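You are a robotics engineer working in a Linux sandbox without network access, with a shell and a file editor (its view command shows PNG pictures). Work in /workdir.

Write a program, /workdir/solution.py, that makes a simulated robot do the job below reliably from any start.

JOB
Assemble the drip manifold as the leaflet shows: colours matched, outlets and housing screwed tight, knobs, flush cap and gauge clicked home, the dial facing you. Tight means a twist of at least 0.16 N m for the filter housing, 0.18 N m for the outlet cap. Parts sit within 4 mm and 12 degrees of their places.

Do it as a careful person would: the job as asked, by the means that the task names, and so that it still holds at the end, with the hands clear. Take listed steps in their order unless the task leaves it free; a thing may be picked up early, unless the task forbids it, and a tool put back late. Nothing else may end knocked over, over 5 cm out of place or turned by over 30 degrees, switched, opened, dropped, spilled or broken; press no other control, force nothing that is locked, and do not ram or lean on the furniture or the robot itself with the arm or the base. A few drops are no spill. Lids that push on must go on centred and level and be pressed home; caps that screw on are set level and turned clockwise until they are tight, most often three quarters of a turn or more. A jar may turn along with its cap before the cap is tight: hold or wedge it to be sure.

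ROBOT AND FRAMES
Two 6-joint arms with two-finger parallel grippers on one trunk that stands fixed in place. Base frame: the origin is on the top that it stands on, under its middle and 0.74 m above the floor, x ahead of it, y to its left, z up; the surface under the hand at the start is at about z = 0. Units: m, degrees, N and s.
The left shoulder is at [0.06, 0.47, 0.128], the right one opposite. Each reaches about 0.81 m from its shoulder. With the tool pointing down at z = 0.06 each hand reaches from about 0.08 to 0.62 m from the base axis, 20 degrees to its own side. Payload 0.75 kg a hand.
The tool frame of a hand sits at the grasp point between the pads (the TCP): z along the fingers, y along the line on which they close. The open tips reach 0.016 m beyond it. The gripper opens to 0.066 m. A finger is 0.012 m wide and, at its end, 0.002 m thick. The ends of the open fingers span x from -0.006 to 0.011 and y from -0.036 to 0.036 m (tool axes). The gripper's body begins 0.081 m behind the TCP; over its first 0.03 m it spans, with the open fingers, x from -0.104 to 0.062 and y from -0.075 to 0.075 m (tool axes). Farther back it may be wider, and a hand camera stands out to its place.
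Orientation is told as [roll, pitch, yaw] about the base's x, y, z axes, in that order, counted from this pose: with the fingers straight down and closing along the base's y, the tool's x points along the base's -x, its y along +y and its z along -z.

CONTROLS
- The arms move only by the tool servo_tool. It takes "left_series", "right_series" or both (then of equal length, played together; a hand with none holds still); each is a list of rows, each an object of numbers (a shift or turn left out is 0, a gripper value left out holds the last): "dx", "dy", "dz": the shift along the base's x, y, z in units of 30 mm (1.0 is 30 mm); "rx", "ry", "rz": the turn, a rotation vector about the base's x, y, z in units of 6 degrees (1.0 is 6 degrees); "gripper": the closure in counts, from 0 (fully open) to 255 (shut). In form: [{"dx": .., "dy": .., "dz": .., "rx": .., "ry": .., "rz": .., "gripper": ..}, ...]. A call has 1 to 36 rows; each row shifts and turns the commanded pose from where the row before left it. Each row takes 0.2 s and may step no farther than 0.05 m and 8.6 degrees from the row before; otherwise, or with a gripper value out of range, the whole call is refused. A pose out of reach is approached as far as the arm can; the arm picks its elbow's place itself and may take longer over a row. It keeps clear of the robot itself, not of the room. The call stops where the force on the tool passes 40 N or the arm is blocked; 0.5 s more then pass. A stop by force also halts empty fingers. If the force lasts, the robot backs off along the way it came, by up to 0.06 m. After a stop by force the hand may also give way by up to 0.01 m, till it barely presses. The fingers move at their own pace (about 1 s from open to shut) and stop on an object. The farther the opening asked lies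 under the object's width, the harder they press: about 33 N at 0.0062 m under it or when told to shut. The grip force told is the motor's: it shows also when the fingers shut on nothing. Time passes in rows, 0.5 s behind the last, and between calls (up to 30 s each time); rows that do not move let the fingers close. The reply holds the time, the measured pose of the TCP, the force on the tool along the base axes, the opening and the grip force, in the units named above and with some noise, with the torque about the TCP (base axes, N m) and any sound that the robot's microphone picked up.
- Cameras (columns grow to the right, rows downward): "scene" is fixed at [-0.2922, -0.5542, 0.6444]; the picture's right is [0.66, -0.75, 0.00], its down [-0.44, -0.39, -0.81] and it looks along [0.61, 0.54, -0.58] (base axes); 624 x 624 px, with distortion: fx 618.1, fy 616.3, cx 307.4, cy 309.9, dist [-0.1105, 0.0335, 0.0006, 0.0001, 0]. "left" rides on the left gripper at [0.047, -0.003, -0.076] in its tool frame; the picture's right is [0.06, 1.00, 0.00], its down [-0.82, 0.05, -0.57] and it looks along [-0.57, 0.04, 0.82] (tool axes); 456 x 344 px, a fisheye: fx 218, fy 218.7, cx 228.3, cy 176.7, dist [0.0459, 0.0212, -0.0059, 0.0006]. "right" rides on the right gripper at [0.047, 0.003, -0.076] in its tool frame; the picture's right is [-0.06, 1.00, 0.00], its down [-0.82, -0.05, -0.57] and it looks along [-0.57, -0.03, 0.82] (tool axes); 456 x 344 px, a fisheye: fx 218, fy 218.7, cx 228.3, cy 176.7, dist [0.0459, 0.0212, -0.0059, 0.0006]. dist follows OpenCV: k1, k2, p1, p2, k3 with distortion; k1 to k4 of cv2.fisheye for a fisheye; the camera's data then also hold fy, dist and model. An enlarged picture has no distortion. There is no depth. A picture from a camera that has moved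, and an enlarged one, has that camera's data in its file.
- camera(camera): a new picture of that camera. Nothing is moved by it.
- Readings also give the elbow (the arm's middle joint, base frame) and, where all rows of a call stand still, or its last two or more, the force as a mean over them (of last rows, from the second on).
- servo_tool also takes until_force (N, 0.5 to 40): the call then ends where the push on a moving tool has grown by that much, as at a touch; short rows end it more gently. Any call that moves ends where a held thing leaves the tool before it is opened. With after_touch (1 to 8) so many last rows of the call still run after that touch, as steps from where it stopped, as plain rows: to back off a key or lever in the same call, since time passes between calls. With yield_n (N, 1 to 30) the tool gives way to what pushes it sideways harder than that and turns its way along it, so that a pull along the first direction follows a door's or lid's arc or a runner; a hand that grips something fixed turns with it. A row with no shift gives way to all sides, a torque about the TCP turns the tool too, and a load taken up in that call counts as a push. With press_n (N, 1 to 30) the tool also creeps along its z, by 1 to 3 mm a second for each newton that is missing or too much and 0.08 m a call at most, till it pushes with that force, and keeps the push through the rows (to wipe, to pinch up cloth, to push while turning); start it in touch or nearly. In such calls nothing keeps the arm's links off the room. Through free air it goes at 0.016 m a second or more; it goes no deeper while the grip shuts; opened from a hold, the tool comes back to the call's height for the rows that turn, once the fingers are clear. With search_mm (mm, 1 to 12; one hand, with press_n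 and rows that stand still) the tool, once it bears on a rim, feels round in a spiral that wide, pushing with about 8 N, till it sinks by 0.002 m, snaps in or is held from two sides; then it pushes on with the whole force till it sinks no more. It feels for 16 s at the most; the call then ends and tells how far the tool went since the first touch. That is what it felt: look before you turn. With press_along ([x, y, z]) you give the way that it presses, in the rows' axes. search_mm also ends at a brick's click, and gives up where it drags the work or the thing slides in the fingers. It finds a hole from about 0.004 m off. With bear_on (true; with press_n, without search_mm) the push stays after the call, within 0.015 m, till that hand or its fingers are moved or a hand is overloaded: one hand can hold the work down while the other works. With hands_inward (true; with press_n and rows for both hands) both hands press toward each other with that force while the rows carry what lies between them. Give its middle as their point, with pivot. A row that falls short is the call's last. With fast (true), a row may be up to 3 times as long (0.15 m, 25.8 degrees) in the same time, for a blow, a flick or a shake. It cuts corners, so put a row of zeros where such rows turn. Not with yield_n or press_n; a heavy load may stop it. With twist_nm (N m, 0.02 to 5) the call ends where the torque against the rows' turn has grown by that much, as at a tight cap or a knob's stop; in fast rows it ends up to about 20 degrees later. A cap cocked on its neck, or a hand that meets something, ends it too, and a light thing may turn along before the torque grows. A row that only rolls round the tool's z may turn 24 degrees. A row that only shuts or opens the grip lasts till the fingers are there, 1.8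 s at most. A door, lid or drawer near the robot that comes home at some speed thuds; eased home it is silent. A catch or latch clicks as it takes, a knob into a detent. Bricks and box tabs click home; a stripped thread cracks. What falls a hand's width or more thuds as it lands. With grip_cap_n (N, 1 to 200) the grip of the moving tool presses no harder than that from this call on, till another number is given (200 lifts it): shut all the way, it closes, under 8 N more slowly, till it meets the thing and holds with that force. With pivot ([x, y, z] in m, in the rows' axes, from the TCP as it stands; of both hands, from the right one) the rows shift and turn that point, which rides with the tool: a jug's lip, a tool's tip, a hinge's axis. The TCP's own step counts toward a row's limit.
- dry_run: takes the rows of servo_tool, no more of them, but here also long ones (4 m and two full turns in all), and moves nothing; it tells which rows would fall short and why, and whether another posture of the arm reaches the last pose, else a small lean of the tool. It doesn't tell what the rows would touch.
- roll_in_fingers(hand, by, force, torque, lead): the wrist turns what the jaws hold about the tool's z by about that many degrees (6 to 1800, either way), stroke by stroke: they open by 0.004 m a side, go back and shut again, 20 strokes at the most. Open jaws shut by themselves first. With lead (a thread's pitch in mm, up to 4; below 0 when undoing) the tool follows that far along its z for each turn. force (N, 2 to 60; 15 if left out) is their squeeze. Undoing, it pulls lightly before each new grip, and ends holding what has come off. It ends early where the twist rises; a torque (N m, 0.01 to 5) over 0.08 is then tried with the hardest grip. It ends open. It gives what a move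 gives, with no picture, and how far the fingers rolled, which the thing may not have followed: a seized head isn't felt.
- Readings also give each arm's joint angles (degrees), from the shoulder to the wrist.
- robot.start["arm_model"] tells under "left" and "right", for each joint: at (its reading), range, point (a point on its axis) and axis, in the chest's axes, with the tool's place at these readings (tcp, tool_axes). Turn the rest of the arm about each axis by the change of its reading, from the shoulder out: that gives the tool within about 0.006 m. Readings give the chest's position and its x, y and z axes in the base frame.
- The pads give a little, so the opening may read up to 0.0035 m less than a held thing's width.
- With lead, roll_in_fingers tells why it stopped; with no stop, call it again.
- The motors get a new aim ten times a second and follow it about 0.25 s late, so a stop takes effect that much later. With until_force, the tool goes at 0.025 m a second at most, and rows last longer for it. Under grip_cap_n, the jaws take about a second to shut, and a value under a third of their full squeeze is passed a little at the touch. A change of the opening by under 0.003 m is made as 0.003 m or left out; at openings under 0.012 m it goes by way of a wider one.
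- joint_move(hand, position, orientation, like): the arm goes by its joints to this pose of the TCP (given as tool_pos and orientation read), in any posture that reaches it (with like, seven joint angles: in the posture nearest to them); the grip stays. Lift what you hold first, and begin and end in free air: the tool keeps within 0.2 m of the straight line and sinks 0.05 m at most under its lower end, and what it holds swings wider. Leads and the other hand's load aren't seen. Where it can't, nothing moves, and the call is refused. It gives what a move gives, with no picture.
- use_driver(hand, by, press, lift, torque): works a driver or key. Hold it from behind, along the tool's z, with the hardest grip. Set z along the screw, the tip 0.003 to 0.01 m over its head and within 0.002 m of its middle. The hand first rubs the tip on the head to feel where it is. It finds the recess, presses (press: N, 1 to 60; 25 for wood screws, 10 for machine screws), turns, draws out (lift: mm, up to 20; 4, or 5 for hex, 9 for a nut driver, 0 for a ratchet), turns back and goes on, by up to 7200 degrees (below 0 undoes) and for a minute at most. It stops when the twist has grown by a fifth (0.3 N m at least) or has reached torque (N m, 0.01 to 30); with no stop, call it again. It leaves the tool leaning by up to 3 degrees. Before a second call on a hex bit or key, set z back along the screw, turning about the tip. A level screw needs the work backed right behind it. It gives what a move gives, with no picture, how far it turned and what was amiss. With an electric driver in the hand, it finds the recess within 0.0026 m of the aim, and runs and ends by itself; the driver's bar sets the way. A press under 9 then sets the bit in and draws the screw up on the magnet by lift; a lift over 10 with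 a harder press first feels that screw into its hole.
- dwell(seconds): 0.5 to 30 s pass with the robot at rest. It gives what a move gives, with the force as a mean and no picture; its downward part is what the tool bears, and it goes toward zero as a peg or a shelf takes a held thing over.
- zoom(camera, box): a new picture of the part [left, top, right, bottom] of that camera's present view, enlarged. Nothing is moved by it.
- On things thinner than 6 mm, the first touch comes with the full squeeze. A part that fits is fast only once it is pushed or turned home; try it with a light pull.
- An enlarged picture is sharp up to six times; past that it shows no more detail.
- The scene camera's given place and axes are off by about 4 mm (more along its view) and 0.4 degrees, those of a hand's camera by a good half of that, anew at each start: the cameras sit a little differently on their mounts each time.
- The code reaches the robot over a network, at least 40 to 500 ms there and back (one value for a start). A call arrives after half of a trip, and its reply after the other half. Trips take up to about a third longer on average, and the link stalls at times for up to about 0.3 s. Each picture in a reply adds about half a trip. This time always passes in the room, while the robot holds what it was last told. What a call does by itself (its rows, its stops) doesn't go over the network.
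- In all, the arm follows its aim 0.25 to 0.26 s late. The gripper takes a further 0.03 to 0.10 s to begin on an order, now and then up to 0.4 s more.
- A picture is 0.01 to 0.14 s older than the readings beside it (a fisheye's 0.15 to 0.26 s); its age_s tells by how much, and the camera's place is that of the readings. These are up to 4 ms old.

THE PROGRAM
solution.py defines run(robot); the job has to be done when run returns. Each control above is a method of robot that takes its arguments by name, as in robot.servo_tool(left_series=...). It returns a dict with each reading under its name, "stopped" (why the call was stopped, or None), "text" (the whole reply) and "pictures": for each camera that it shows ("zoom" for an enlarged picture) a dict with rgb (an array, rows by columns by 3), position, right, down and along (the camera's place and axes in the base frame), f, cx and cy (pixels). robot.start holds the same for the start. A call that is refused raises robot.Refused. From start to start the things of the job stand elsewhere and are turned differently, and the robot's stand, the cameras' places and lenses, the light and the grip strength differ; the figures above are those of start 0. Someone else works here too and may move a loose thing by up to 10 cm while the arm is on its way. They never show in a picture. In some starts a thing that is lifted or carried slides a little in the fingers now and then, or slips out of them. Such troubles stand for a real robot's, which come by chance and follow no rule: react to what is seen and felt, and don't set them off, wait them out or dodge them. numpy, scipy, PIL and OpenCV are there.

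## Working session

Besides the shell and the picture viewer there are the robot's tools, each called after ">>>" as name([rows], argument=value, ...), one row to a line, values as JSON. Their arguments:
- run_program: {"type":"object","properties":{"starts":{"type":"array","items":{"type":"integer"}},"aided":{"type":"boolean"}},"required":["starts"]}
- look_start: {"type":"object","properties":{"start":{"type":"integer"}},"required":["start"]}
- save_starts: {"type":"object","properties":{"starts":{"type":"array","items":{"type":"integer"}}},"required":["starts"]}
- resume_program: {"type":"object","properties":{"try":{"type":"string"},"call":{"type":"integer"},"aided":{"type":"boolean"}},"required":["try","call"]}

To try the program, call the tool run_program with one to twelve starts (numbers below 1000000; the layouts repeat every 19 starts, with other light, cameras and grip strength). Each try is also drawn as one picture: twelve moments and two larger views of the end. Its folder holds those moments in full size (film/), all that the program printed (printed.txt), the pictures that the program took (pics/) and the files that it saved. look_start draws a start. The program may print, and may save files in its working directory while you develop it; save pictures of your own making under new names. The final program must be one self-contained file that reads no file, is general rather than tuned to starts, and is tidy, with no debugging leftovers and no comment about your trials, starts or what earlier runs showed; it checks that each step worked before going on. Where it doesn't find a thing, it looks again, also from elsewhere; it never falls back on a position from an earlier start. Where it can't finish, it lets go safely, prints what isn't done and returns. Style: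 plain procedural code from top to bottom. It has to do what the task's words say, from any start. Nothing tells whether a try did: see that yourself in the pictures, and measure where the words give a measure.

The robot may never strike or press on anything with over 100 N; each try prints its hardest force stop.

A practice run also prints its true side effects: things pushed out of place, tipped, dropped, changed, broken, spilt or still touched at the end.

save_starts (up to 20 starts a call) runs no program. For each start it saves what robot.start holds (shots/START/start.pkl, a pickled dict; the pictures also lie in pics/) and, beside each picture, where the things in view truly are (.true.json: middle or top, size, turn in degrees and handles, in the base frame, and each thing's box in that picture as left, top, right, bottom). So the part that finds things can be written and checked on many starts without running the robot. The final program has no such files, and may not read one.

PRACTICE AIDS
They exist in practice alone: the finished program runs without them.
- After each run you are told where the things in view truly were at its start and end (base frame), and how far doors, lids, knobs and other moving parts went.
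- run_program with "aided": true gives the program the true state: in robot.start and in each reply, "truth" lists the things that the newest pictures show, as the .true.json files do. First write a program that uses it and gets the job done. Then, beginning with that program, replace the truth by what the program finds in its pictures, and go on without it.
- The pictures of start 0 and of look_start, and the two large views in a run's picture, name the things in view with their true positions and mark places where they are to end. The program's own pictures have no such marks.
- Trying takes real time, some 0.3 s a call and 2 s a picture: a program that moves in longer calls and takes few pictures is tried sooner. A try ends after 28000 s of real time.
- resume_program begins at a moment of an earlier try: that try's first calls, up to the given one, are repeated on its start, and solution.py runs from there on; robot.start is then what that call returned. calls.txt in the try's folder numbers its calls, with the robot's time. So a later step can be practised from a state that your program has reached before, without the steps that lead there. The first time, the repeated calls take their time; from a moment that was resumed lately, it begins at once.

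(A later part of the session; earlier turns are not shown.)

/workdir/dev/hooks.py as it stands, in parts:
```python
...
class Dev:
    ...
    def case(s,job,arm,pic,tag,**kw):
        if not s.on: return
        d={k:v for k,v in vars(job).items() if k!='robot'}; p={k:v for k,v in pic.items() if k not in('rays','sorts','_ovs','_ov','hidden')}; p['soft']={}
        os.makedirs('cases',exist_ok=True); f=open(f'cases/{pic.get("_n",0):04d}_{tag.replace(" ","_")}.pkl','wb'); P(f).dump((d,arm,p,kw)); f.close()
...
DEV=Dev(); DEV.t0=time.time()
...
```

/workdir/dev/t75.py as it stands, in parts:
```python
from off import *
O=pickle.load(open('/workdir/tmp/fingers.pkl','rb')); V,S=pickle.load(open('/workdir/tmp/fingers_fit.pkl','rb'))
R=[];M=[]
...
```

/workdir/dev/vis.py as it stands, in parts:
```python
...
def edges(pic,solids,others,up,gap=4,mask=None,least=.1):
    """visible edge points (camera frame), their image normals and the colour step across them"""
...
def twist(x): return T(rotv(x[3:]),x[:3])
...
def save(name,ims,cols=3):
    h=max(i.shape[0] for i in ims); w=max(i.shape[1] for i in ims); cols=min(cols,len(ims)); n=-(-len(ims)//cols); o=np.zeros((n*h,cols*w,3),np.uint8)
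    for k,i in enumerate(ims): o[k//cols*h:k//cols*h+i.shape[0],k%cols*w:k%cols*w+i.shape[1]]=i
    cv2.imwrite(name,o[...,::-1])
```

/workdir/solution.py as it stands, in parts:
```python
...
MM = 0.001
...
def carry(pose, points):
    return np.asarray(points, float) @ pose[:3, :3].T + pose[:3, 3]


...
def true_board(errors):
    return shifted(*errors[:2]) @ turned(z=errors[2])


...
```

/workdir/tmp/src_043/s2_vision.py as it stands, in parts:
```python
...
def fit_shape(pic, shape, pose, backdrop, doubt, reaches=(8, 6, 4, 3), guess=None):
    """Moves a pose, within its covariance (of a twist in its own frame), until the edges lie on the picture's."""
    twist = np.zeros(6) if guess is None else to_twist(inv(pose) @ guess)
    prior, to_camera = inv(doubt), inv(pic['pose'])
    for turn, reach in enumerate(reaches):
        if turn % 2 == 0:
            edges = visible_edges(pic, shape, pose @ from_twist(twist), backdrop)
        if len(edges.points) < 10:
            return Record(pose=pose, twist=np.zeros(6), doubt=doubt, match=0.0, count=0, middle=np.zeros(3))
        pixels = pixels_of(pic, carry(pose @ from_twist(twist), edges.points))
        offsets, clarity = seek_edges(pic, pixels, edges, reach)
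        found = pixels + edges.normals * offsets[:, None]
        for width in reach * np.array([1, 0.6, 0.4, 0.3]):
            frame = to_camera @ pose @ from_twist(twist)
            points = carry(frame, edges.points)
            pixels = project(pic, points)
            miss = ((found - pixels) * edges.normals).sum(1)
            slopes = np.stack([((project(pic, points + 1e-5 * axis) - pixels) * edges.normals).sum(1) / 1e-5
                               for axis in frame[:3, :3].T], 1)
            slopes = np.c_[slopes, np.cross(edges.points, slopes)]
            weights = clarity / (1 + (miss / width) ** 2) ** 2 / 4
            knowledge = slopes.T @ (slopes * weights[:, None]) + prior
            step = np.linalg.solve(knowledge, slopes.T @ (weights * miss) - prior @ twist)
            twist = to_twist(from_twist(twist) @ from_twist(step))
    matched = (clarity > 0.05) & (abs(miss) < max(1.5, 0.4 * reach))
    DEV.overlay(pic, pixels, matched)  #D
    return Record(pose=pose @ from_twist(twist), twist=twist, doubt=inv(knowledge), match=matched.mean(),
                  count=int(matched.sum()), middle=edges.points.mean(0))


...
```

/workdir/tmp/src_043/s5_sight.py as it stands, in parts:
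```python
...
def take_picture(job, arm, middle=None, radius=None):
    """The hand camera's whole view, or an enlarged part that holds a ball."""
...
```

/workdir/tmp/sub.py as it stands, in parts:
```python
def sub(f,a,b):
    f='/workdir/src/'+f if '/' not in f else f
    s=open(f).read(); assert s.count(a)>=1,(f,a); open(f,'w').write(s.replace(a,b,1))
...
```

```bash
cd /workdir; grep -n -A7 "^def view_from" src/sa_survey.py; python build.py final solution.py; wc -l solution.py; awk 'length>120 {print FILENAME": "FNR": "length}' solution.py; grep -n "DEV\|#D\|Rec\b\|open(\|truth" solution.py
cat > tmp/lint.py <<'E'
import ast,sys,re
src=open('/workdir/solution.py').read(); tree=ast.parse(src)
loads=[n.id for n in ast.walk(tree) if isinstance(n,ast.Name) and isinstance(n.ctx,ast.Load)]
top=[]
for n in tree.body:
    if isinstance(n,(ast.FunctionDef,ast.ClassDef)): top.append(n.name)
    elif isinstance(n,ast.Assign): top+=[m.id for t in n.targets for m in ast.walk(t) if isinstance(m,ast.Name)]
    elif isinstance(n,(ast.Import,ast.ImportFrom)): top+=[(a.asname or a.name) for a in n.names]
print('unused top:',[t for t in top if t not in loads and t!='run'])
print('dups:',[t for t in set(top) if top.count(t)>1])
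for f in ast.walk(tree):
    if isinstance(f,ast.FunctionDef):
        st={n.id for n in ast.walk(f) if isinstance(n,ast.Name) and isinstance(n.ctx,ast.Store)}|{a.arg for a in f.args.args}
        ld={n.id for n in ast.walk(f) if isinstance(n,ast.Name) and isinstance(n.ctx,ast.Load)}
        un=st-ld-{'_'}
        if un: print(f.name,un)
import builtins
known=set(top)|set(dir(builtins))|{n.id for n in ast.walk(tree) if isinstance(n,ast.Name) and isinstance(n.ctx,ast.Store)}|{a.arg for a in ast.walk(tree) if isinstance(a,ast.arg)}|{n.name for n in ast.walk(tree) if isinstance(n,(ast.FunctionDef,ast.ExceptHandler))}
print('undefined:',set(loads)-known)
attrs={k.arg for n in ast.walk(tree) if isinstance(n,ast.Call) and getattr(n.func,'id','')=='Record' for k in n.keywords}
used={n.attr for n in ast.walk(tree) if isinstance(n,ast.Attribute) and isinstance(n.ctx,ast.Load)}
print('unused fields:',attrs-used)
E
python tmp/lint.py
```

```text
16:def view_from(job, arm, *view):
17-    make_way(job, arm)
18-    travel(job, arm, view_pose(arm, *view), 0.066)
19-    pic = take_picture(job, arm)
20-    DEV.case(job, arm, pic, 'view')  #D
21-    return pic
22-
23-
2137 solution.py
unused top: []
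dups: []
undefined: set()
unused fields: {'middle'}
```

```bash
cd /workdir; grep -n "\.middle\b" src/*.py dev/hooks.py exp/common.py | cut -c1-200; python - <<'E'
import sys; sys.path.insert(0,'/workdir/tmp')
from sub import sub
sub('sa_survey.py','''    pic = take_picture(job, arm)
    DEV.case(job, arm, pic, 'view')  #D
    return pic
''','''    return take_picture(job, arm)
''')
E
```

```text
src/s5_sight.py:82:    DEV.log('board', arm.hand, 'match', fit.match, fit.count, 'surprise', surprise, 'move', (carry(fit.pose, fit.middle) - carry(true_board(job.errors), fit.middle)) / MM, fit.twist
```

```bash
cd /workdir; sed -n 82p src/s5_sight.py; python - <<'E'
import sys; sys.path.insert(0,'/workdir/tmp')
from sub import sub
sub('s2_vision.py',", match=0.0, count=0, middle=np.zeros(3))",", match=0.0, count=0)")
sub('s2_vision.py',"count=int(matched.sum()), middle=edges.points.mean(0))","count=int(matched.sum()))")
sub('s5_sight.py',"(carry(fit.pose, fit.middle) - carry(true_board(job.errors), fit.middle)) / MM","fit.twist[:3] / MM")
E
python build.py final solution.py; python tmp/lint.py; awk 'length>120' solution.py; python -c "
import importlib.util,sys
s=importlib.util.spec_from_file_location('s','solution.py'); m=importlib.util.module_from_spec(s); s.loader.exec_module(m); print('ok')"; cp -r src tmp/src_044; cp solution.py tmp/final_044.py
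```

```text
    DEV.log('board', arm.hand, 'match', fit.match, fit.count, 'surprise', surprise, 'move', (carry(fit.pose, fit.middle) - carry(true_board(job.errors), fit.middle)) / MM, fit.twist[3:] / DEG)  #D
unused top: []
dups: []
undefined: set()
unused fields: set()
ok
```

>>> run_program(starts=[103,104,105,106,107,108,109,111,112,113,114,115], aided=false)

```text
start 103: the program ran to its end; ended at 1486 s after 830 calls; force stops 0; side effects: none; picture: runs/044_start103/film.png
truly, at the start (base frame, m): drip manifold middle [0.367, 0.038, 0.039], turned -90.0 degrees; filter screen middle [0.218, 0.165, 0.029], turned -34.0 degrees; flow insert middle [0.117, 0.172, 0.013], turned 124.0 degrees; line marker middle [0.308, -0.231, 0.056], turned -86.0 degrees; flow insert middle [0.249, 0.45, 0.013], turned 170.0 degrees; line marker middle [0.4, -0.225, 0.056], turned -86.0 degrees; flow insert middle [0.103, 0.121, 0.013], turned 106.0 degrees; line marker middle [0.262, -0.234, 0.056], turned -86.0 degrees; flow insert middle [0.088, 0.293, 0.013], turned -70.0 degrees; line marker middle [0.354, -0.228, 0.056], turned -86.0 degrees; filter housing middle [0.456, 0.335, 0.025], turned -97.0 degrees; flush cap middle [0.17, 0.373, 0.008], turned -43.0 degrees; pressure gauge middle [0.001, 0.166, 0.01], turned -13.0 degrees; outlet cap middle [0.246, 0.075, 0.021], turned 43.0 degrees; valve knob middle [0.099, 0.073, 0.008], turned -90.0 degrees; outlet cap middle [0.353, 0.348, 0.021], turned 149.0 degrees
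truly, at the end (base frame, m): drip manifold middle [0.373, 0.037, 0.039], turned -90.0 degrees; filter screen middle [0.385, 0.184, 0.087], turned 23.0 degrees; line marker middle [0.427, 0.059, 0.068], turned -90.0 degrees; line marker middle [0.426, -0.005, 0.068], turned -90.0 degrees; line marker middle [0.426, -0.069, 0.068], turned -90.0 degrees; line marker middle [0.427, -0.133, 0.068], turned -91.0 degrees; filter housing middle [0.385, 0.183, 0.097], turned 60.0 degrees; flush cap middle [0.385, 0.183, 0.129], turned 2.0 degrees; pressure gauge middle [0.385, 0.119, 0.093], turned -90.0 degrees; outlet cap middle [0.383, -0.133, 0.089], turned -52.0 degrees; valve knob middle [0.339, 0.06, 0.054], turned 13.0 degrees; outlet cap middle [0.384, 0.059, 0.089], turned 160.0 degrees; valve knob middle [0.338, -0.068, 0.054], turned -101.0 degrees; outlet cap middle [0.384, -0.005, 0.089], turned 63.0 degrees; valve knob middle [0.339, -0.004, 0.054], turned -127.0 degrees; outlet cap middle [0.383, -0.069, 0.089], turned 134.0 degrees
The manifold is assembled.

start 104: the program ran to its end; ended at 1531 s after 845 calls; force stops 0; side effects: none; picture: runs/044_start104/film.png
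truly, at the start (base frame, m): drip manifold middle [0.434, -0.014, 0.039], turned -90.0 degrees; filter screen middle [0.264, 0.038, 0.029], turned -149.0 degrees; flow insert middle [0.274, -0.022, 0.013], turned 84.0 degrees; line marker middle [0.363, -0.331, 0.056], turned -94.0 degrees; flow insert middle [0.106, 0.194, 0.013], turned 8.0 degrees; line marker middle [0.455, -0.338, 0.056], turned -94.0 degrees; flow insert middle [0.218, -0.345, 0.013], turned -93.0 degrees; line marker middle [0.317, -0.328, 0.056], turned -94.0 degrees; flow insert middle [0.207, 0.295, 0.013], turned -5.0 degrees; line marker middle [0.409, -0.334, 0.056], turned -94.0 degrees; filter housing middle [0.381, 0.282, 0.025], turned -108.0 degrees; flush cap middle [0.219, 0.118, 0.008], turned 83.0 degrees; pressure gauge middle [0.497, 0.283, 0.01], turned 106.0 degrees; outlet cap middle [0.216, -0.074, 0.021], turned -87.0 degrees; valve knob middle [0.268, 0.093, 0.008], turned 45.0 degrees; outlet cap middle [0.417, 0.368, 0.021], turned 44.0 degrees
truly, at the end (base frame, m): drip manifold middle [0.435, -0.012, 0.039], turned -91.0 degrees; filter screen middle [0.449, 0.134, 0.087], turned -91.0 degrees; line marker middle [0.49, 0.009, 0.068], turned -92.0 degrees; line marker middle [0.487, -0.056, 0.068], turned -91.0 degrees; line marker middle [0.488, -0.12, 0.068], turned -91.0 degrees; line marker middle [0.483, -0.184, 0.068], turned -91.0 degrees; filter housing middle [0.45, 0.134, 0.097], turned 15.0 degrees; flush cap middle [0.45, 0.134, 0.129], turned 139.0 degrees; pressure gauge middle [0.448, 0.07, 0.092], turned -92.0 degrees; outlet cap middle [0.442, -0.182, 0.089], turned 175.0 degrees; valve knob middle [0.402, 0.011, 0.054], turned 115.0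 degrees; outlet cap middle [0.447, 0.01, 0.089], turned 67.0 degrees; valve knob middle [0.4, -0.053, 0.054], turned -174.0 degrees; outlet cap middle [0.443, -0.118, 0.089], turned -132.0 degrees; valve knob middle [0.398, -0.117, 0.054], turned -96.0 degrees; outlet cap middle [0.445, -0.054, 0.089], turned -38.0 degrees
the housing is not where it was; trying again
The manifold is assembled.

start 105: the program ran to its end; ended at 1543 s after 861 calls; force stops 0; side effects: none; picture: runs/044_start105/film.png
truly, at the start (base frame, m): drip manifold middle [0.434, -0.014, 0.039], turned -90.0 degrees; filter screen middle [0.199, -0.008, 0.029], turned -178.0 degrees; flow insert middle [0.331, 0.021, 0.013], turned 107.0 degrees; line marker middle [0.313, -0.349, 0.056], turned -69.0 degrees; flow insert middle [0.11, 0.198, 0.013], turned -81.0 degrees; line marker middle [0.399, -0.316, 0.056], turned -69.0 degrees; flow insert middle [0.213, 0.107, 0.013], turned 13.0 degrees; line marker middle [0.27, -0.366, 0.056], turned -69.0 degrees; flow insert middle [0.243, 0.031, 0.013], turned 105.0 degrees; line marker middle [0.356, -0.333, 0.056], turned -69.0 degrees; filter housing middle [0.368, 0.37, 0.025], turned -126.0 degrees; flush cap middle [0.312, 0.275, 0.008], turned 179.0 degrees; pressure gauge middle [0.114, 0.073, 0.01], turned 25.0 degrees; outlet cap middle [0.101, -0.085, 0.021], turned 154.0 degrees; valve knob middle [0.191, -0.14, 0.008], turned 54.0 degrees; outlet cap middle [0.32, -0.244, 0.021], turned 121.0 degrees
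truly, at the end (base frame, m): drip manifold middle [0.439, -0.009, 0.039], turned -90.0 degrees; filter screen middle [0.449, 0.138, 0.087], turned -103.0 degrees; line marker middle [0.495, 0.013, 0.068], turned -90.0 degrees; line marker middle [0.495, -0.051, 0.068], turned -90.0 degrees; line marker middle [0.495, -0.115, 0.068], turned -89.0 degrees; line marker middle [0.496, -0.178, 0.068], turned -90.0 degrees; filter housing middle [0.449, 0.138, 0.097], turned -44.0 degrees; flush cap middle [0.449, 0.138, 0.129], turned -135.0 degrees; pressure gauge middle [0.45, 0.074, 0.092], turned -89.0 degrees; outlet cap middle [0.451, -0.114, 0.089], turned 45.0 degrees; valve knob middle [0.405, 0.013, 0.054], turned 129.0 degrees; outlet cap middle [0.45, -0.05, 0.089], turned 131.0 degrees; valve knob middle [0.405, -0.051, 0.054], turned -113.0 degrees; outlet cap middle [0.451, -0.178, 0.089], turned 53.0 degrees; valve knob middle [0.406, -0.115, 0.054], turned -98.0 degrees; outlet cap middle [0.45, 0.014, 0.089], turned 150.0 degrees
what was taken for the knob does not look like it; trying again
The manifold is assembled.

start 106: the program ran to its end; ended at 1643 s after 865 calls; force stops 0; side effects: none; picture: runs/044_start106/film.png
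truly, at the start (base frame, m): drip manifold middle [0.365, -0.009, 0.039], turned -90.0 degrees; filter screen middle [0.307, 0.332, 0.029], turned -48.0 degrees; flow insert middle [0.238, -0.045, 0.013], turned -36.0 degrees; line marker middle [0.32, -0.374, 0.056], turned -93.0 degrees; flow insert middle [0.394, 0.249, 0.013], turned 4.0 degrees; line marker middle [0.412, -0.379, 0.056], turned -93.0 degrees; flow insert middle [0.307, -0.301, 0.013], turned 22.0 degrees; line marker middle [0.274, -0.371, 0.056], turned -93.0 degrees; flow insert middle [0.138, 0.299, 0.013], turned -29.0 degrees; line marker middle [0.366, -0.376, 0.056], turned -93.0 degrees; filter housing middle [0.381, 0.352, 0.025], turned -79.0 degrees; flush cap middle [0.159, -0.069, 0.008], turned 120.0 degrees; pressure gauge middle [0.229, 0.254, 0.01], turned -131.0 degrees; outlet cap middle [0.243, -0.171, 0.021], turned 110.0 degrees; valve knob middle [0.118, -0.222, 0.008], turned -105.0 degrees; outlet cap middle [0.129, 0.11, 0.021], turned -46.0 degrees
truly, at the end (base frame, m): drip manifold middle [0.363, -0.007, 0.039], turned -91.0 degrees; filter screen middle [0.376, 0.139, 0.087], turned -16.0 degrees; line marker middle [0.416, 0.014, 0.068], turned -91.0 degrees; line marker middle [0.416, -0.05, 0.068], turned -91.0 degrees; line marker middle [0.415, -0.114, 0.068], turned -91.0 degrees; line marker middle [0.417, -0.178, 0.068], turned -90.0 degrees; filter housing middle [0.376, 0.139, 0.097], turned 81.0 degrees; flush cap middle [0.376, 0.139, 0.129], turned -166.0 degrees; pressure gauge middle [0.375, 0.075, 0.092], turned -91.0 degrees; outlet cap middle [0.373, -0.113, 0.089], turned -67.0 degrees; valve knob middle [0.329, -0.049, 0.054], turned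 -179.0 degrees; outlet cap middle [0.374, 0.015, 0.089], turned -36.0 degrees; valve knob middle [0.328, -0.113, 0.054], turned -128.0 degrees; outlet cap middle [0.374, -0.049, 0.089], turned 80.0 degrees; valve knob middle [0.329, 0.015, 0.054], turned 170.0 degrees; outlet cap middle [0.372, -0.177, 0.089], turned -145.0 degrees
what was taken for the cap does not look like it; trying again
the housing left the fingers; trying again
the gauge left the fingers; trying again
The manifold is assembled.

start 107: the program ran to its end; ended at 1510 s after 831 calls; force stops 0; side effects: none; picture: runs/044_start107/film.png
truly, at the start (base frame, m): drip manifold middle [0.433, -0.082, 0.039], turned -88.0 degrees; filter screen middle [0.496, 0.231, 0.029], turned -94.0 degrees; flow insert middle [0.229, -0.081, 0.013], turned -128.0 degrees; line marker middle [0.308, -0.367, 0.056], turned -99.0 degrees; flow insert middle [0.082, 0.15, 0.013], turned -79.0 degrees; line marker middle [0.399, -0.382, 0.056], turned -99.0 degrees; flow insert middle [0.192, -0.333, 0.013], turned -92.0 degrees; line marker middle [0.262, -0.36, 0.056], turned -99.0 degrees; flow insert middle [0.319, -0.235, 0.013], turned -129.0 degrees; line marker middle [0.353, -0.374, 0.056], turned -99.0 degrees; filter housing middle [0.241, 0.047, 0.025], turned 84.0 degrees; flush cap middle [0.321, 0.096, 0.008], turned -62.0 degrees; pressure gauge middle [0.278, 0.342, 0.01], turned 67.0 degrees; outlet cap middle [0.297, -0.033, 0.021], turned -109.0 degrees; valve knob middle [0.141, -0.194, 0.008], turned -177.0 degrees; outlet cap middle [0.147, 0.173, 0.021], turned 96.0 degrees
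truly, at the end (base frame, m): drip manifold middle [0.441, -0.078, 0.039], turned -90.0 degrees; filter screen middle [0.452, 0.068, 0.087], turned -66.0 degrees; line marker middle [0.494, -0.056, 0.068], turned -90.0 degrees; line marker middle [0.494, -0.12, 0.068], turned -90.0 degrees; line marker middle [0.494, -0.184, 0.068], turned -90.0 degrees; line marker middle [0.495, -0.248, 0.068], turned -90.0 degrees; filter housing middle [0.452, 0.068, 0.097], turned -62.0 degrees; flush cap middle [0.452, 0.068, 0.129], turned -3.0 degrees; pressure gauge middle [0.452, 0.004, 0.092], turned -90.0 degrees; outlet cap middle [0.451, -0.184, 0.089], turned 27.0 degrees; valve knob middle [0.407, -0.056, 0.054], turned 110.0 degrees; outlet cap middle [0.451, -0.248, 0.089], turned -2.0 degrees; valve knob middle [0.406, -0.12, 0.054], turned -161.0 degrees; outlet cap middle [0.451, -0.12, 0.089], turned -110.0 degrees; valve knob middle [0.406, -0.248, 0.054], turned -143.0 degrees; outlet cap middle [0.452, -0.056, 0.089], turned 144.0 degrees
The manifold is assembled.

start 108: the program ran to its end; ended at 1609 s after 865 calls; force stops 0; side effects: none; picture: runs/044_start108/film.png
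truly, at the start (base frame, m): drip manifold middle [0.434, -0.014, 0.039], turned -90.0 degrees; filter screen middle [0.177, 0.208, 0.029], turned -157.0 degrees; flow insert middle [0.288, -0.066, 0.013], turned -93.0 degrees; line marker middle [0.47, -0.379, 0.056], turned -86.0 degrees; flow insert middle [0.181, -0.108, 0.013], turned 130.0 degrees; line marker middle [0.562, -0.373, 0.056], turned -86.0 degrees; flow insert middle [0.199, -0.218, 0.013], turned 57.0 degrees; line marker middle [0.424, -0.382, 0.056], turned -86.0 degrees; flow insert middle [0.322, -0.338, 0.013], turned -147.0 degrees; line marker middle [0.516, -0.376, 0.056], turned -86.0 degrees; filter housing middle [0.241, 0.365, 0.025], turned -37.0 degrees; flush cap middle [0.471, 0.388, 0.008], turned 178.0 degrees; pressure gauge middle [0.099, 0.131, 0.01], turned -81.0 degrees; outlet cap middle [0.317, -0.13, 0.021], turned -148.0 degrees; valve knob middle [0.185, 0.11, 0.008], turned -58.0 degrees; outlet cap middle [0.487, 0.285, 0.021], turned -133.0 degrees
truly, at the end (base frame, m): drip manifold middle [0.431, -0.014, 0.039], turned -91.0 degrees; filter screen middle [0.445, 0.133, 0.087], turned -101.0 degrees; line marker middle [0.488, 0.007, 0.068], turned -91.0 degrees; line marker middle [0.483, -0.056, 0.068], turned -91.0 degrees; line marker middle [0.483, -0.12, 0.068], turned -91.0 degrees; line marker middle [0.481, -0.184, 0.068], turned -91.0 degrees; filter housing middle [0.445, 0.132, 0.097], turned -31.0 degrees; flush cap middle [0.445, 0.132, 0.129], turned -93.0 degrees; pressure gauge middle [0.444, 0.068, 0.092], turned -90.0 degrees; outlet cap middle [0.441, -0.12, 0.089], turned 152.0 degrees; valve knob middle [0.398, 0.009, 0.054],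 turned 0.0 degrees; outlet cap middle [0.443, 0.008, 0.089], turned -133.0 degrees; valve knob middle [0.397, -0.055, 0.054], turned -127.0 degrees; outlet cap middle [0.44, -0.184, 0.089], turned -159.0 degrees; valve knob middle [0.396, -0.119, 0.054], turned 34.0 degrees; outlet cap middle [0.442, -0.056, 0.089], turned 180.0 degrees
The manifold is assembled.

start 109: the program ran to its end; ended at 1727 s after 929 calls; force stops 0; side effects: none; picture: runs/044_start109/film.png
truly, at the start (base frame, m): drip manifold middle [0.439, -0.015, 0.039], turned -91.0 degrees; filter screen middle [0.535, 0.332, 0.029], turned 91.0 degrees; flow insert middle [0.188, 0.174, 0.013], turned 56.0 degrees; line marker middle [0.378, -0.356, 0.056], turned -86.0 degrees; flow insert middle [0.133, 0.343, 0.013], turned -104.0 degrees; line marker middle [0.469, -0.35, 0.056], turned -86.0 degrees; flow insert middle [0.318, -0.023, 0.013], turned 162.0 degrees; line marker middle [0.332, -0.359, 0.056], turned -86.0 degrees; flow insert middle [0.228, 0.292, 0.013], turned -9.0 degrees; line marker middle [0.423, -0.353, 0.056], turned -86.0 degrees; filter housing middle [0.106, 0.082, 0.025], turned -58.0 degrees; flush cap middle [0.066, 0.192, 0.008], turned -62.0 degrees; pressure gauge middle [0.308, 0.242, 0.01], turned 51.0 degrees; outlet cap middle [0.204, 0.07, 0.021], turned -16.0 degrees; valve knob middle [0.33, -0.071, 0.008], turned 76.0 degrees; outlet cap middle [0.457, 0.365, 0.021], turned -50.0 degrees
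truly, at the end (base frame, m): drip manifold middle [0.433, -0.015, 0.039], turned -91.0 degrees; filter screen middle [0.447, 0.131, 0.087], turned 104.0 degrees; line marker middle [0.486, 0.006, 0.068], turned -91.0 degrees; line marker middle [0.486, -0.058, 0.068], turned -91.0 degrees; line marker middle [0.487, -0.122, 0.068], turned -91.0 degrees; line marker middle [0.482, -0.186, 0.068], turned -91.0 degrees; filter housing middle [0.447, 0.131, 0.097], turned 59.0 degrees; flush cap middle [0.447, 0.131, 0.129], turned 27.0 degrees; pressure gauge middle [0.446, 0.067, 0.092], turned -91.0 degrees; outlet cap middle [0.441, -0.185, 0.089], turned -113.0 degrees; valve knob middle [0.396, -0.184, 0.054], turned 105.0 degrees; outlet cap middle [0.445, 0.007, 0.089], turned -67.0 degrees; valve knob middle [0.4, 0.008, 0.054], turned 85.0 degrees; outlet cap middle [0.444, -0.057, 0.089], turned 89.0 degrees; valve knob middle [0.397, -0.12, 0.054], turned -67.0 degrees; outlet cap middle [0.442, -0.121, 0.089], turned 122.0 degrees
The manifold is assembled.

start 111: the program ran to its end; ended at 1903 s after 919 calls; force stops 0; side effects: none; picture: runs/044_start111/film.png
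truly, at the start (base frame, m): drip manifold middle [0.434, -0.014, 0.039], turned -90.0 degrees; filter screen middle [0.2, 0.152, 0.029], turned -56.0 degrees; flow insert middle [0.377, 0.376, 0.013], turned -104.0 degrees; line marker middle [0.321, -0.38, 0.056], turned -78.0 degrees; flow insert middle [0.243, 0.044, 0.013], turned 91.0 degrees; line marker middle [0.411, -0.36, 0.056], turned -78.0 degrees; flow insert middle [0.267, -0.116, 0.013], turned 160.0 degrees; line marker middle [0.276, -0.39, 0.056], turned -78.0 degrees; flow insert middle [0.145, 0.035, 0.013], turned 130.0 degrees; line marker middle [0.366, -0.37, 0.056], turned -78.0 degrees; filter housing middle [0.189, 0.373, 0.025], turned 57.0 degrees; flush cap middle [0.388, 0.3, 0.008], turned 109.0 degrees; pressure gauge middle [0.317, 0.408, 0.01], turned 10.0 degrees; outlet cap middle [0.219, -0.033, 0.021], turned 18.0 degrees; valve knob middle [0.37, -0.297, 0.008], turned 134.0 degrees; outlet cap middle [0.138, 0.183, 0.021], turned -154.0 degrees
truly, at the end (base frame, m): drip manifold middle [0.436, -0.012, 0.039], turned -90.0 degrees; filter screen middle [0.445, 0.135, 0.087], turned 5.0 degrees; line marker middle [0.489, 0.011, 0.068], turned -90.0 degrees; line marker middle [0.489, -0.054, 0.068], turned -90.0 degrees; line marker middle [0.49, -0.118, 0.068], turned -90.0 degrees; line marker middle [0.492, -0.181, 0.068], turned -90.0 degrees; filter housing middle [0.446, 0.134, 0.097], turned 14.0 degrees; flush cap middle [0.446, 0.134, 0.129], turned 138.0 degrees; pressure gauge middle [0.446, 0.07, 0.092], turned -90.0 degrees; outlet cap middle [0.447, -0.054, 0.089], turned -75.0 degrees; valve knob middle [0.402, -0.118, 0.054], turned 60.0 degrees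; outlet cap middle [0.447, 0.01, 0.089], turned -140.0 degrees; valve knob middle [0.402, 0.01, 0.054], turned 137.0 degrees; outlet cap middle [0.447, -0.118, 0.089], turned 5.0 degrees; valve knob middle [0.403, -0.182, 0.054], turned 168.0 degrees; outlet cap middle [0.448, -0.182, 0.089], turned -162.0 degrees
The manifold is assembled.

start 112: the program ran to its end; ended at 1646 s after 845 calls; force stops 0; side effects: none; picture: runs/044_start112/film.png
truly, at the start (base frame, m): drip manifold middle [0.434, -0.002, 0.039], turned -90.0 degrees; filter screen middle [0.283, 0.048, 0.029], turned 173.0 degrees; flow insert middle [0.169, -0.101, 0.013], turned -105.0 degrees; line marker middle [0.369, -0.385, 0.056], turned -58.0 degrees; flow insert middle [0.294, 0.115, 0.013], turned -131.0 degrees; line marker middle [0.447, -0.337, 0.056], turned -58.0 degrees; flow insert middle [0.276, -0.133, 0.013], turned -94.0 degrees; line marker middle [0.33, -0.409, 0.056], turned -58.0 degrees; flow insert middle [0.23, 0.122, 0.013], turned -18.0 degrees; line marker middle [0.408, -0.361, 0.056], turned -58.0 degrees; filter housing middle [0.585, 0.28, 0.025], turned 94.0 degrees; flush cap middle [0.133, 0.153, 0.008], turned 37.0 degrees; pressure gauge middle [0.332, 0.353, 0.01], turned 39.0 degrees; outlet cap middle [0.336, 0.272, 0.021], turned 110.0 degrees; valve knob middle [0.15, -0.244, 0.008], turned 8.0 degrees; outlet cap middle [0.206, 0.066, 0.021], turned -161.0 degrees
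truly, at the end (base frame, m): drip manifold middle [0.434, 0.0, 0.039], turned -91.0 degrees; filter screen middle [0.448, 0.146, 0.087], turned -130.0 degrees; line marker middle [0.486, 0.021, 0.068], turned -91.0 degrees; line marker middle [0.488, -0.044, 0.068], turned -91.0 degrees; line marker middle [0.487, -0.108, 0.068], turned -92.0 degrees; line marker middle [0.483, -0.172, 0.068], turned -91.0 degrees; filter housing middle [0.448, 0.145, 0.097], turned 88.0 degrees; flush cap middle [0.448, 0.145, 0.129], turned 109.0 degrees; pressure gauge middle [0.446, 0.081, 0.092], turned -92.0 degrees; outlet cap middle [0.445, 0.021, 0.089], turned 136.0 degrees; valve knob middle [0.399, -0.042, 0.054], turned -68.0 degrees; outlet cap middle [0.441, -0.171, 0.089], turned 136.0 degrees; valve knob middle [0.4, 0.022, 0.054], turned -73.0 degrees; outlet cap middle [0.442, -0.107, 0.089], turned -33.0 degrees; valve knob middle [0.396, -0.17, 0.054], turned -133.0 degrees; outlet cap middle [0.444, -0.043, 0.089], turned -95.0 degrees
The manifold is assembled.

start 113: the program ran to its end; ended at 1721 s after 947 calls; force stops 0; side effects: none; picture: runs/044_start113/film.png
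truly, at the start (base frame, m): drip manifold middle [0.431, 0.048, 0.039], turned -88.0 degrees; filter screen middle [0.164, 0.278, 0.029], turned 91.0 degrees; flow insert middle [0.217, -0.208, 0.013], turned 138.0 degrees; line marker middle [0.381, -0.311, 0.056], turned -93.0 degrees; flow insert middle [0.204, -0.064, 0.013], turned 171.0 degrees; line marker middle [0.473, -0.316, 0.056], turned -93.0 degrees; flow insert middle [0.164, 0.227, 0.013], turned -26.0 degrees; line marker middle [0.335, -0.309, 0.056], turned -93.0 degrees; flow insert middle [0.167, -0.167, 0.013], turned 70.0 degrees; line marker middle [0.427, -0.314, 0.056], turned -93.0 degrees; filter housing middle [0.39, 0.462, 0.025], turned -75.0 degrees; flush cap middle [0.304, 0.319, 0.008], turned -22.0 degrees; pressure gauge middle [0.144, -0.004, 0.01], turned -105.0 degrees; outlet cap middle [0.283, -0.014, 0.021], turned -117.0 degrees; valve knob middle [0.155, -0.079, 0.008], turned 172.0 degrees; outlet cap middle [0.224, 0.13, 0.021], turned 104.0 degrees
truly, at the end (base frame, m): drip manifold middle [0.436, 0.052, 0.039], turned -88.0 degrees; filter screen middle [0.441, 0.199, 0.087], turned 153.0 degrees; line marker middle [0.49, 0.075, 0.068], turned -88.0 degrees; line marker middle [0.49, 0.012, 0.068], turned -88.0 degrees; line marker middle [0.494, -0.052, 0.068], turned -88.0 degrees; line marker middle [0.498, -0.116, 0.068], turned -89.0 degrees; filter housing middle [0.441, 0.198, 0.097], turned 57.0 degrees; flush cap middle [0.441, 0.198, 0.129], turned 10.0 degrees; pressure gauge middle [0.444, 0.134, 0.092], turned -88.0 degrees; outlet cap middle [0.449, 0.01, 0.089], turned 174.0 degrees; valve knob middle [0.404, 0.009, 0.054], turned 129.0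 degrees; outlet cap middle [0.446, 0.074, 0.089], turned 149.0 degrees; valve knob middle [0.401, 0.072, 0.054], turned 39.0 degrees; outlet cap middle [0.454, -0.118, 0.089], turned -176.0 degrees; valve knob middle [0.406, -0.055, 0.054], turned -111.0 degrees; outlet cap middle [0.451, -0.054, 0.089], turned -106.0 degrees
the cap is not where it was; trying again
the marker is not home; trying again
The manifold is assembled.

start 114: the program ran to its end; ended at 1605 s after 884 calls; force stops 0; side effects: none; picture: runs/044_start114/film.png
truly, at the start (base frame, m): drip manifold middle [0.393, -0.001, 0.039], turned -90.0 degrees; filter screen middle [0.238, 0.164, 0.029], turned 62.0 degrees; flow insert middle [0.109, -0.04, 0.013], turned -79.0 degrees; line marker middle [0.321, -0.298, 0.056], turned -89.0 degrees; flow insert middle [0.256, 0.053, 0.013], turned 61.0 degrees; line marker middle [0.413, -0.297, 0.056], turned -89.0 degrees; flow insert middle [0.17, -0.149, 0.013], turned 24.0 degrees; line marker middle [0.275, -0.299, 0.056], turned -89.0 degrees; flow insert middle [0.155, 0.226, 0.013], turned -161.0 degrees; line marker middle [0.367, -0.298, 0.056], turned -89.0 degrees; filter housing middle [0.459, 0.347, 0.025], turned -21.0 degrees; flush cap middle [0.087, 0.297, 0.008], turned -177.0 degrees; pressure gauge middle [0.264, 0.279, 0.01], turned -160.0 degrees; outlet cap middle [0.267, 0.444, 0.021], turned -105.0 degrees; valve knob middle [0.214, 0.109, 0.008], turned -3.0 degrees; outlet cap middle [0.357, 0.376, 0.021], turned -62.0 degrees
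truly, at the end (base frame, m): drip manifold middle [0.402, 0.006, 0.039], turned -92.0 degrees; filter screen middle [0.418, 0.151, 0.087], turned 121.0 degrees; line marker middle [0.457, 0.026, 0.068], turned -92.0 degrees; line marker middle [0.455, -0.038, 0.068], turned -92.0 degrees; line marker middle [0.455, -0.102, 0.068], turned -92.0 degrees; line marker middle [0.451, -0.166, 0.068], turned -92.0 degrees; filter housing middle [0.418, 0.151, 0.097], turned 41.0 degrees; flush cap middle [0.418, 0.151, 0.129], turned -57.0 degrees; pressure gauge middle [0.416, 0.088, 0.092], turned -92.0 degrees; outlet cap middle [0.414, 0.028, 0.089], turned -108.0 degrees; valve knob middle [0.369, 0.029, 0.054], turned 69.0 degrees; outlet cap middle [0.408, -0.164, 0.089], turned 145.0 degrees; valve knob middle [0.365, -0.099, 0.054], turned 118.0 degrees; outlet cap middle [0.41, -0.1, 0.089], turned -129.0 degrees; valve knob middle [0.367, -0.035, 0.054], turned 99.0 degrees; outlet cap middle [0.412, -0.036, 0.089], turned -57.0 degrees
what was taken for the gauge does not look like it; trying again
what was taken for the gauge does not look like it; trying again
The manifold is assembled.

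start 115: the program ran to its end; ended at 1706 s after 873 calls; force stops 0; side effects: none; picture: runs/044_start115/film.png
truly, at the start (base frame, m): drip manifold middle [0.409, -0.049, 0.039], turned -93.0 degrees; filter screen middle [0.19, 0.264, 0.029], turned 37.0 degrees; flow insert middle [0.41, 0.24, 0.013], turned -82.0 degrees; line marker middle [0.395, -0.376, 0.056], turned -104.0 degrees; flow insert middle [0.499, 0.397, 0.013], turned -147.0 degrees; line marker middle [0.485, -0.399, 0.056], turned -104.0 degrees; flow insert middle [0.171, 0.059, 0.013], turned 87.0 degrees; line marker middle [0.351, -0.365, 0.056], turned -104.0 degrees; flow insert middle [0.263, 0.103, 0.013], turned 46.0 degrees; line marker middle [0.44, -0.388, 0.056], turned -104.0 degrees; filter housing middle [0.318, 0.359, 0.025], turned -170.0 degrees; flush cap middle [0.564, 0.234, 0.008], turned 78.0 degrees; pressure gauge middle [0.537, 0.303, 0.01], turned -56.0 degrees; outlet cap middle [0.153, 0.16, 0.021], turned -104.0 degrees; valve knob middle [0.259, -0.151, 0.008], turned -165.0 degrees; outlet cap middle [0.28, 0.045, 0.021], turned 65.0 degrees
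truly, at the end (base frame, m): drip manifold middle [0.412, -0.046, 0.039], turned -94.0 degrees; filter screen middle [0.434, 0.099, 0.087], turned 93.0 degrees; line marker middle [0.467, -0.028, 0.068], turned -94.0 degrees; line marker middle [0.463, -0.092, 0.068], turned -94.0 degrees; line marker middle [0.457, -0.156, 0.068], turned -94.0 degrees; line marker middle [0.452, -0.219, 0.068], turned -94.0 degrees; filter housing middle [0.435, 0.099, 0.097], turned 26.0 degrees; flush cap middle [0.435, 0.099, 0.129], turned 100.0 degrees; pressure gauge middle [0.43, 0.035, 0.092], turned -94.0 degrees; outlet cap middle [0.41, -0.216, 0.089], turned 154.0 degrees; valve knob middle [0.375, -0.085, 0.054], turned 130.0 degrees; outlet cap middle [0.415, -0.152, 0.089], turned -21.0 degrees; valve knob middle [0.38, -0.021, 0.054], turned -68.0 degrees; outlet cap middle [0.42, -0.088, 0.089], turned -17.0 degrees; valve knob middle [0.365, -0.212, 0.054], turned 97.0 degrees; outlet cap middle [0.425, -0.025, 0.089], turned -69.0 degrees
the marker is not home; trying again
The manifold is assembled.
```

```bash
cd /workdir; ls runs/044_start103 runs/044_start103/film; ls runs/044_start103/pics | tail -4; python -c "
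from PIL import Image; import glob
for f in sorted(glob.glob('runs/044_start103/film/*'))[-4:]+['runs/044_start103/film.png']: print(f, Image.open(f).size)"; cat tmp/mont.py
```

```text
runs/044_start103:
calls.txt
film
film.png
pics
printed.txt
solution.py

runs/044_start103/film:
00_0s.png
01_40s.png
02_101s.png
03_148s.png
04_240s.png
05_337s.png
06_520s.png
07_726s.png
08_900s.png
09_1056s.png
10_1312s.png
11_1486s.png
885_zoom.json
885_zoom.png
887_zoom.json
887_zoom.png
runs/044_start103/film/08_900s.png (640, 400)
runs/044_start103/film/09_1056s.png (640, 400)
runs/044_start103/film/10_1312s.png (640, 400)
runs/044_start103/film/11_1486s.png (640, 400)
runs/044_start103/film.png (1280, 1000)
import sys
from PIL import Image, ImageDraw
out=sys.argv[1]; cols=int(sys.argv[2]); w=int(sys.argv[3]); fs=sys.argv[4:]
ims=[Image.open(f).convert('RGB') for f in fs]
ims=[i.resize((w,int(w*i.height/i.width)),Image.LANCZOS) for i in ims]
h=max(i.height for i in ims); rows=(len(ims)+cols-1)//cols
im=Image.new('RGB',(w*cols,h*rows))
for k,i in enumerate(ims):
    im.paste(i,((k%cols)*w,(k//cols)*h))
    ImageDraw.Draw(im).text(((k%cols)*w+3,(k//cols)*h+3),fs[k].split('/')[-1][:-4],fill=(255,255,0))
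im.save(out)
```

View /workdir/runs/044_start106/film.png

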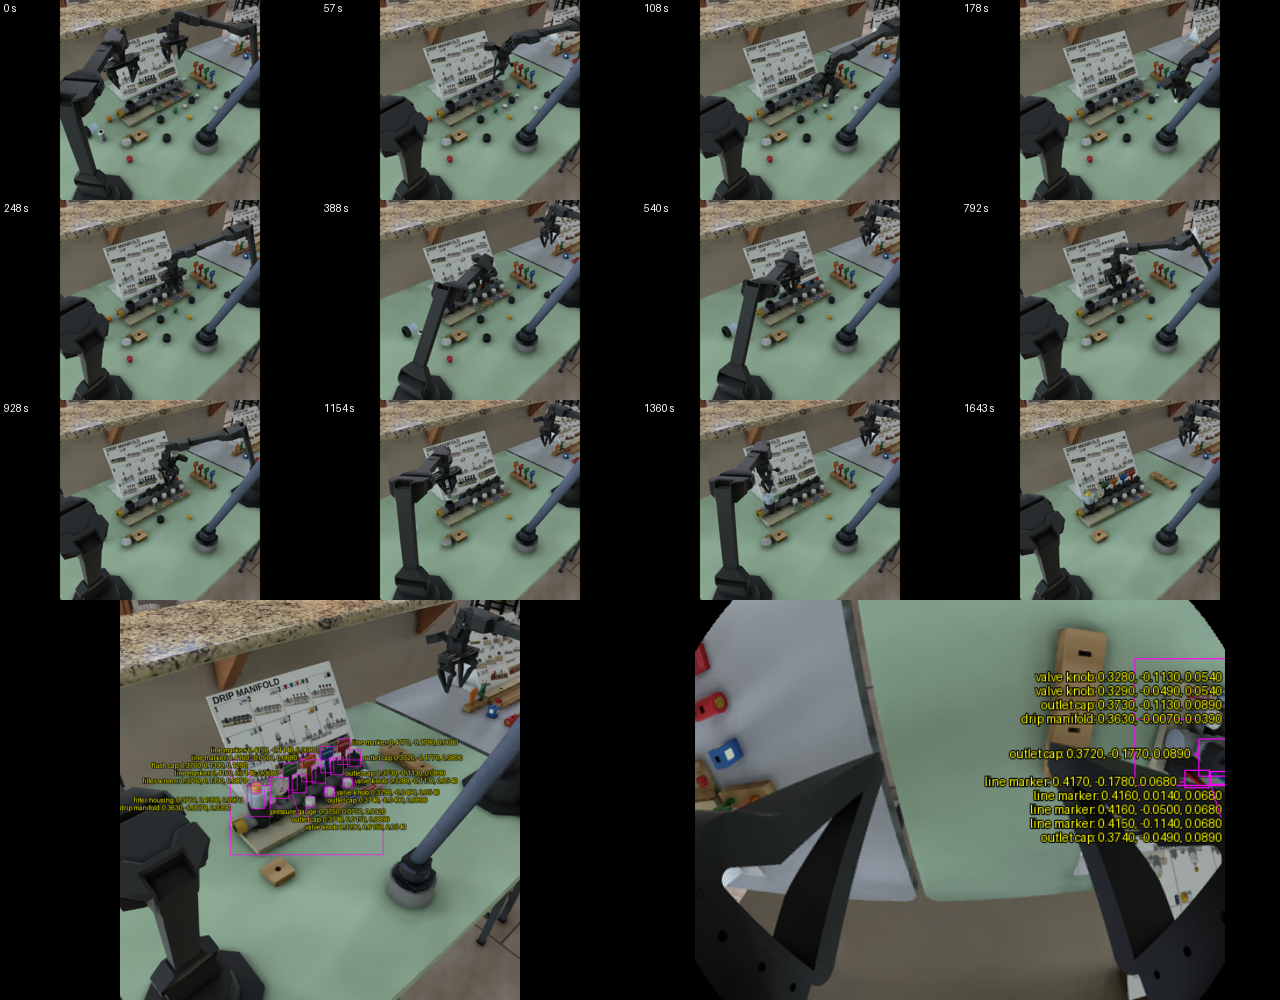

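```bash
cd /workdir; python - <<'E'
from PIL import Image, ImageDraw; import glob
S=[103,104,105,106,107,108,109,111,112,113,114,115]
W=Image.new('RGB',(1600,900))
for k,s in enumerate(S):
    f=sorted(glob.glob(f'runs/044_start{s}/film/*'))[-1]
    im=Image.open(f).convert('RGB').crop((190,105,400,262)).resize((400,300),Image.LANCZOS)
    ImageDraw.Draw(im).text((3,3),str(s),fill=(255,255,0))
    W.paste(im,(k%4*400,k//4*300))
W.save('tmp/ends.png')
E
ls runs/044_start106/pics | grep -v json | tail -30 | tr '\n' ' '
```

```text
833_zoom.png 837_zoom.png 839_right.png 841_zoom.png 852_zoom.png 854_zoom.png 856_right.png 857_zoom.png 859_zoom.png 862_zoom.png 864_right.png 866_zoom.png 874_zoom.png 876_zoom.png 878_right.png 879_zoom.png 881_zoom.png 884_zoom.png 886_right.png 888_zoom.png 897_zoom.png 899_zoom.png 901_right.png 902_zoom.png 904_zoom.png 907_zoom.png 909_right.png 911_zoom.png 921_zoom.png 923_zoom.png 
```

View /workdir/tmp/ends.png

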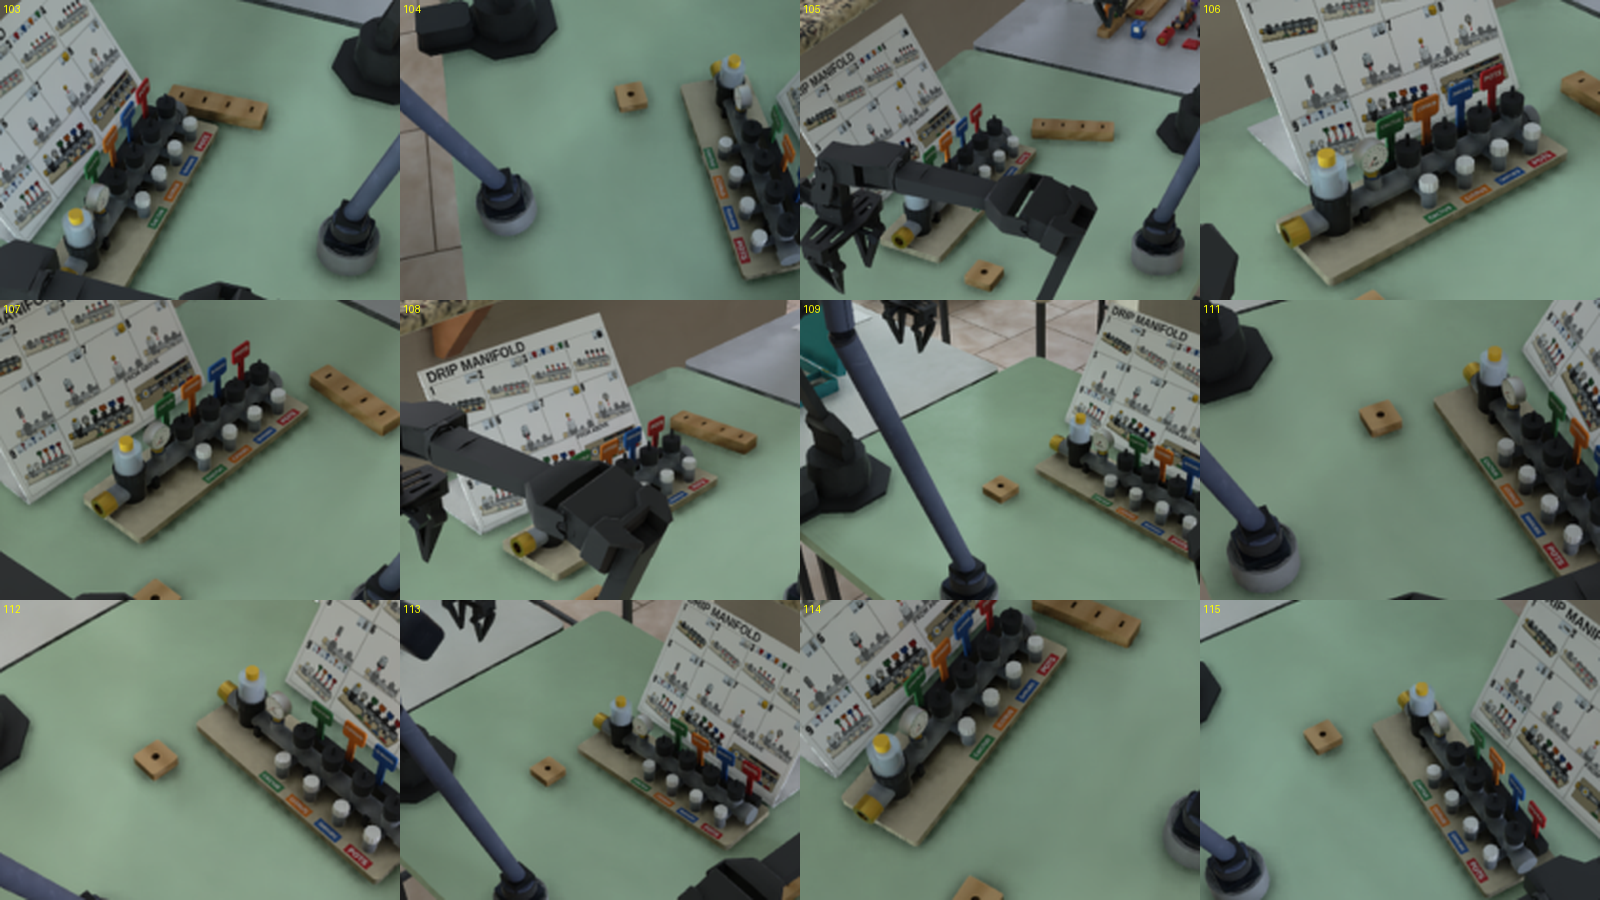

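```bash
cd /workdir; cat runs/044_start103/pics/885_zoom.json | head -c 600; echo; python - <<'E'
from PIL import Image, ImageDraw; import glob, json, numpy as np
S=[103,104,105,106,107,108,109,111,112,113,114,115]
W=Image.new('RGB',(456*4,344*3)); V=Image.new('RGB',(456*4,344*3))
for k,s in enumerate(S):
    fs=sorted([f for f in glob.glob(f'runs/044_start{s}/pics/*.png') if f.endswith(('left.png','right.png'))],key=lambda f:int(f.split('/')[-1].split('_')[0]))
    # the picture among the first 60 whose central part shows most of all four vivid colours
    def score(f):
        hsv=np.array(Image.open(f).convert('HSV')).astype(int); h,sv,v=hsv[...,0],hsv[...,1],hsv[...,2]
        m=(sv>110)&(v>45)
        return min((m&((h<6)|(h>240))).sum(),(m&(h>10)&(h<24)).sum(),(m&(h>140)&(h<165)).sum(),(m&(h>85)&(h<115)).sum())
    cand=fs[42:52]
    f=max(cand,key=score)
    im=Image.open(f).convert('RGB'); ImageDraw.Draw(im).text((3,3),f'{s} '+f.split('/')[-1],fill=(255,255,0)); W.paste(im,(k%4*456,k//4*344))
    f=fs[-1]
    im=Image.open(f).convert('RGB'); ImageDraw.Draw(im).text((3,3),f'{s} '+f.split('/')[-1],fill=(255,255,0)); V.paste(im,(k%4*456,k//4*344))
W.save('tmp/ins.png'); V.save('tmp/last.png')
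E
```

```text
{"position": [0.4292, -0.1895, 0.1885], "right": [-0.9976, 0.0403, 0.0556], "down": [0.0673, 0.7345, 0.6753], "along": [-0.0136, 0.6775, -0.7355], "f": 263.5, "cx": 237.1, "cy": 313.9, "age_s": 0.228}
```

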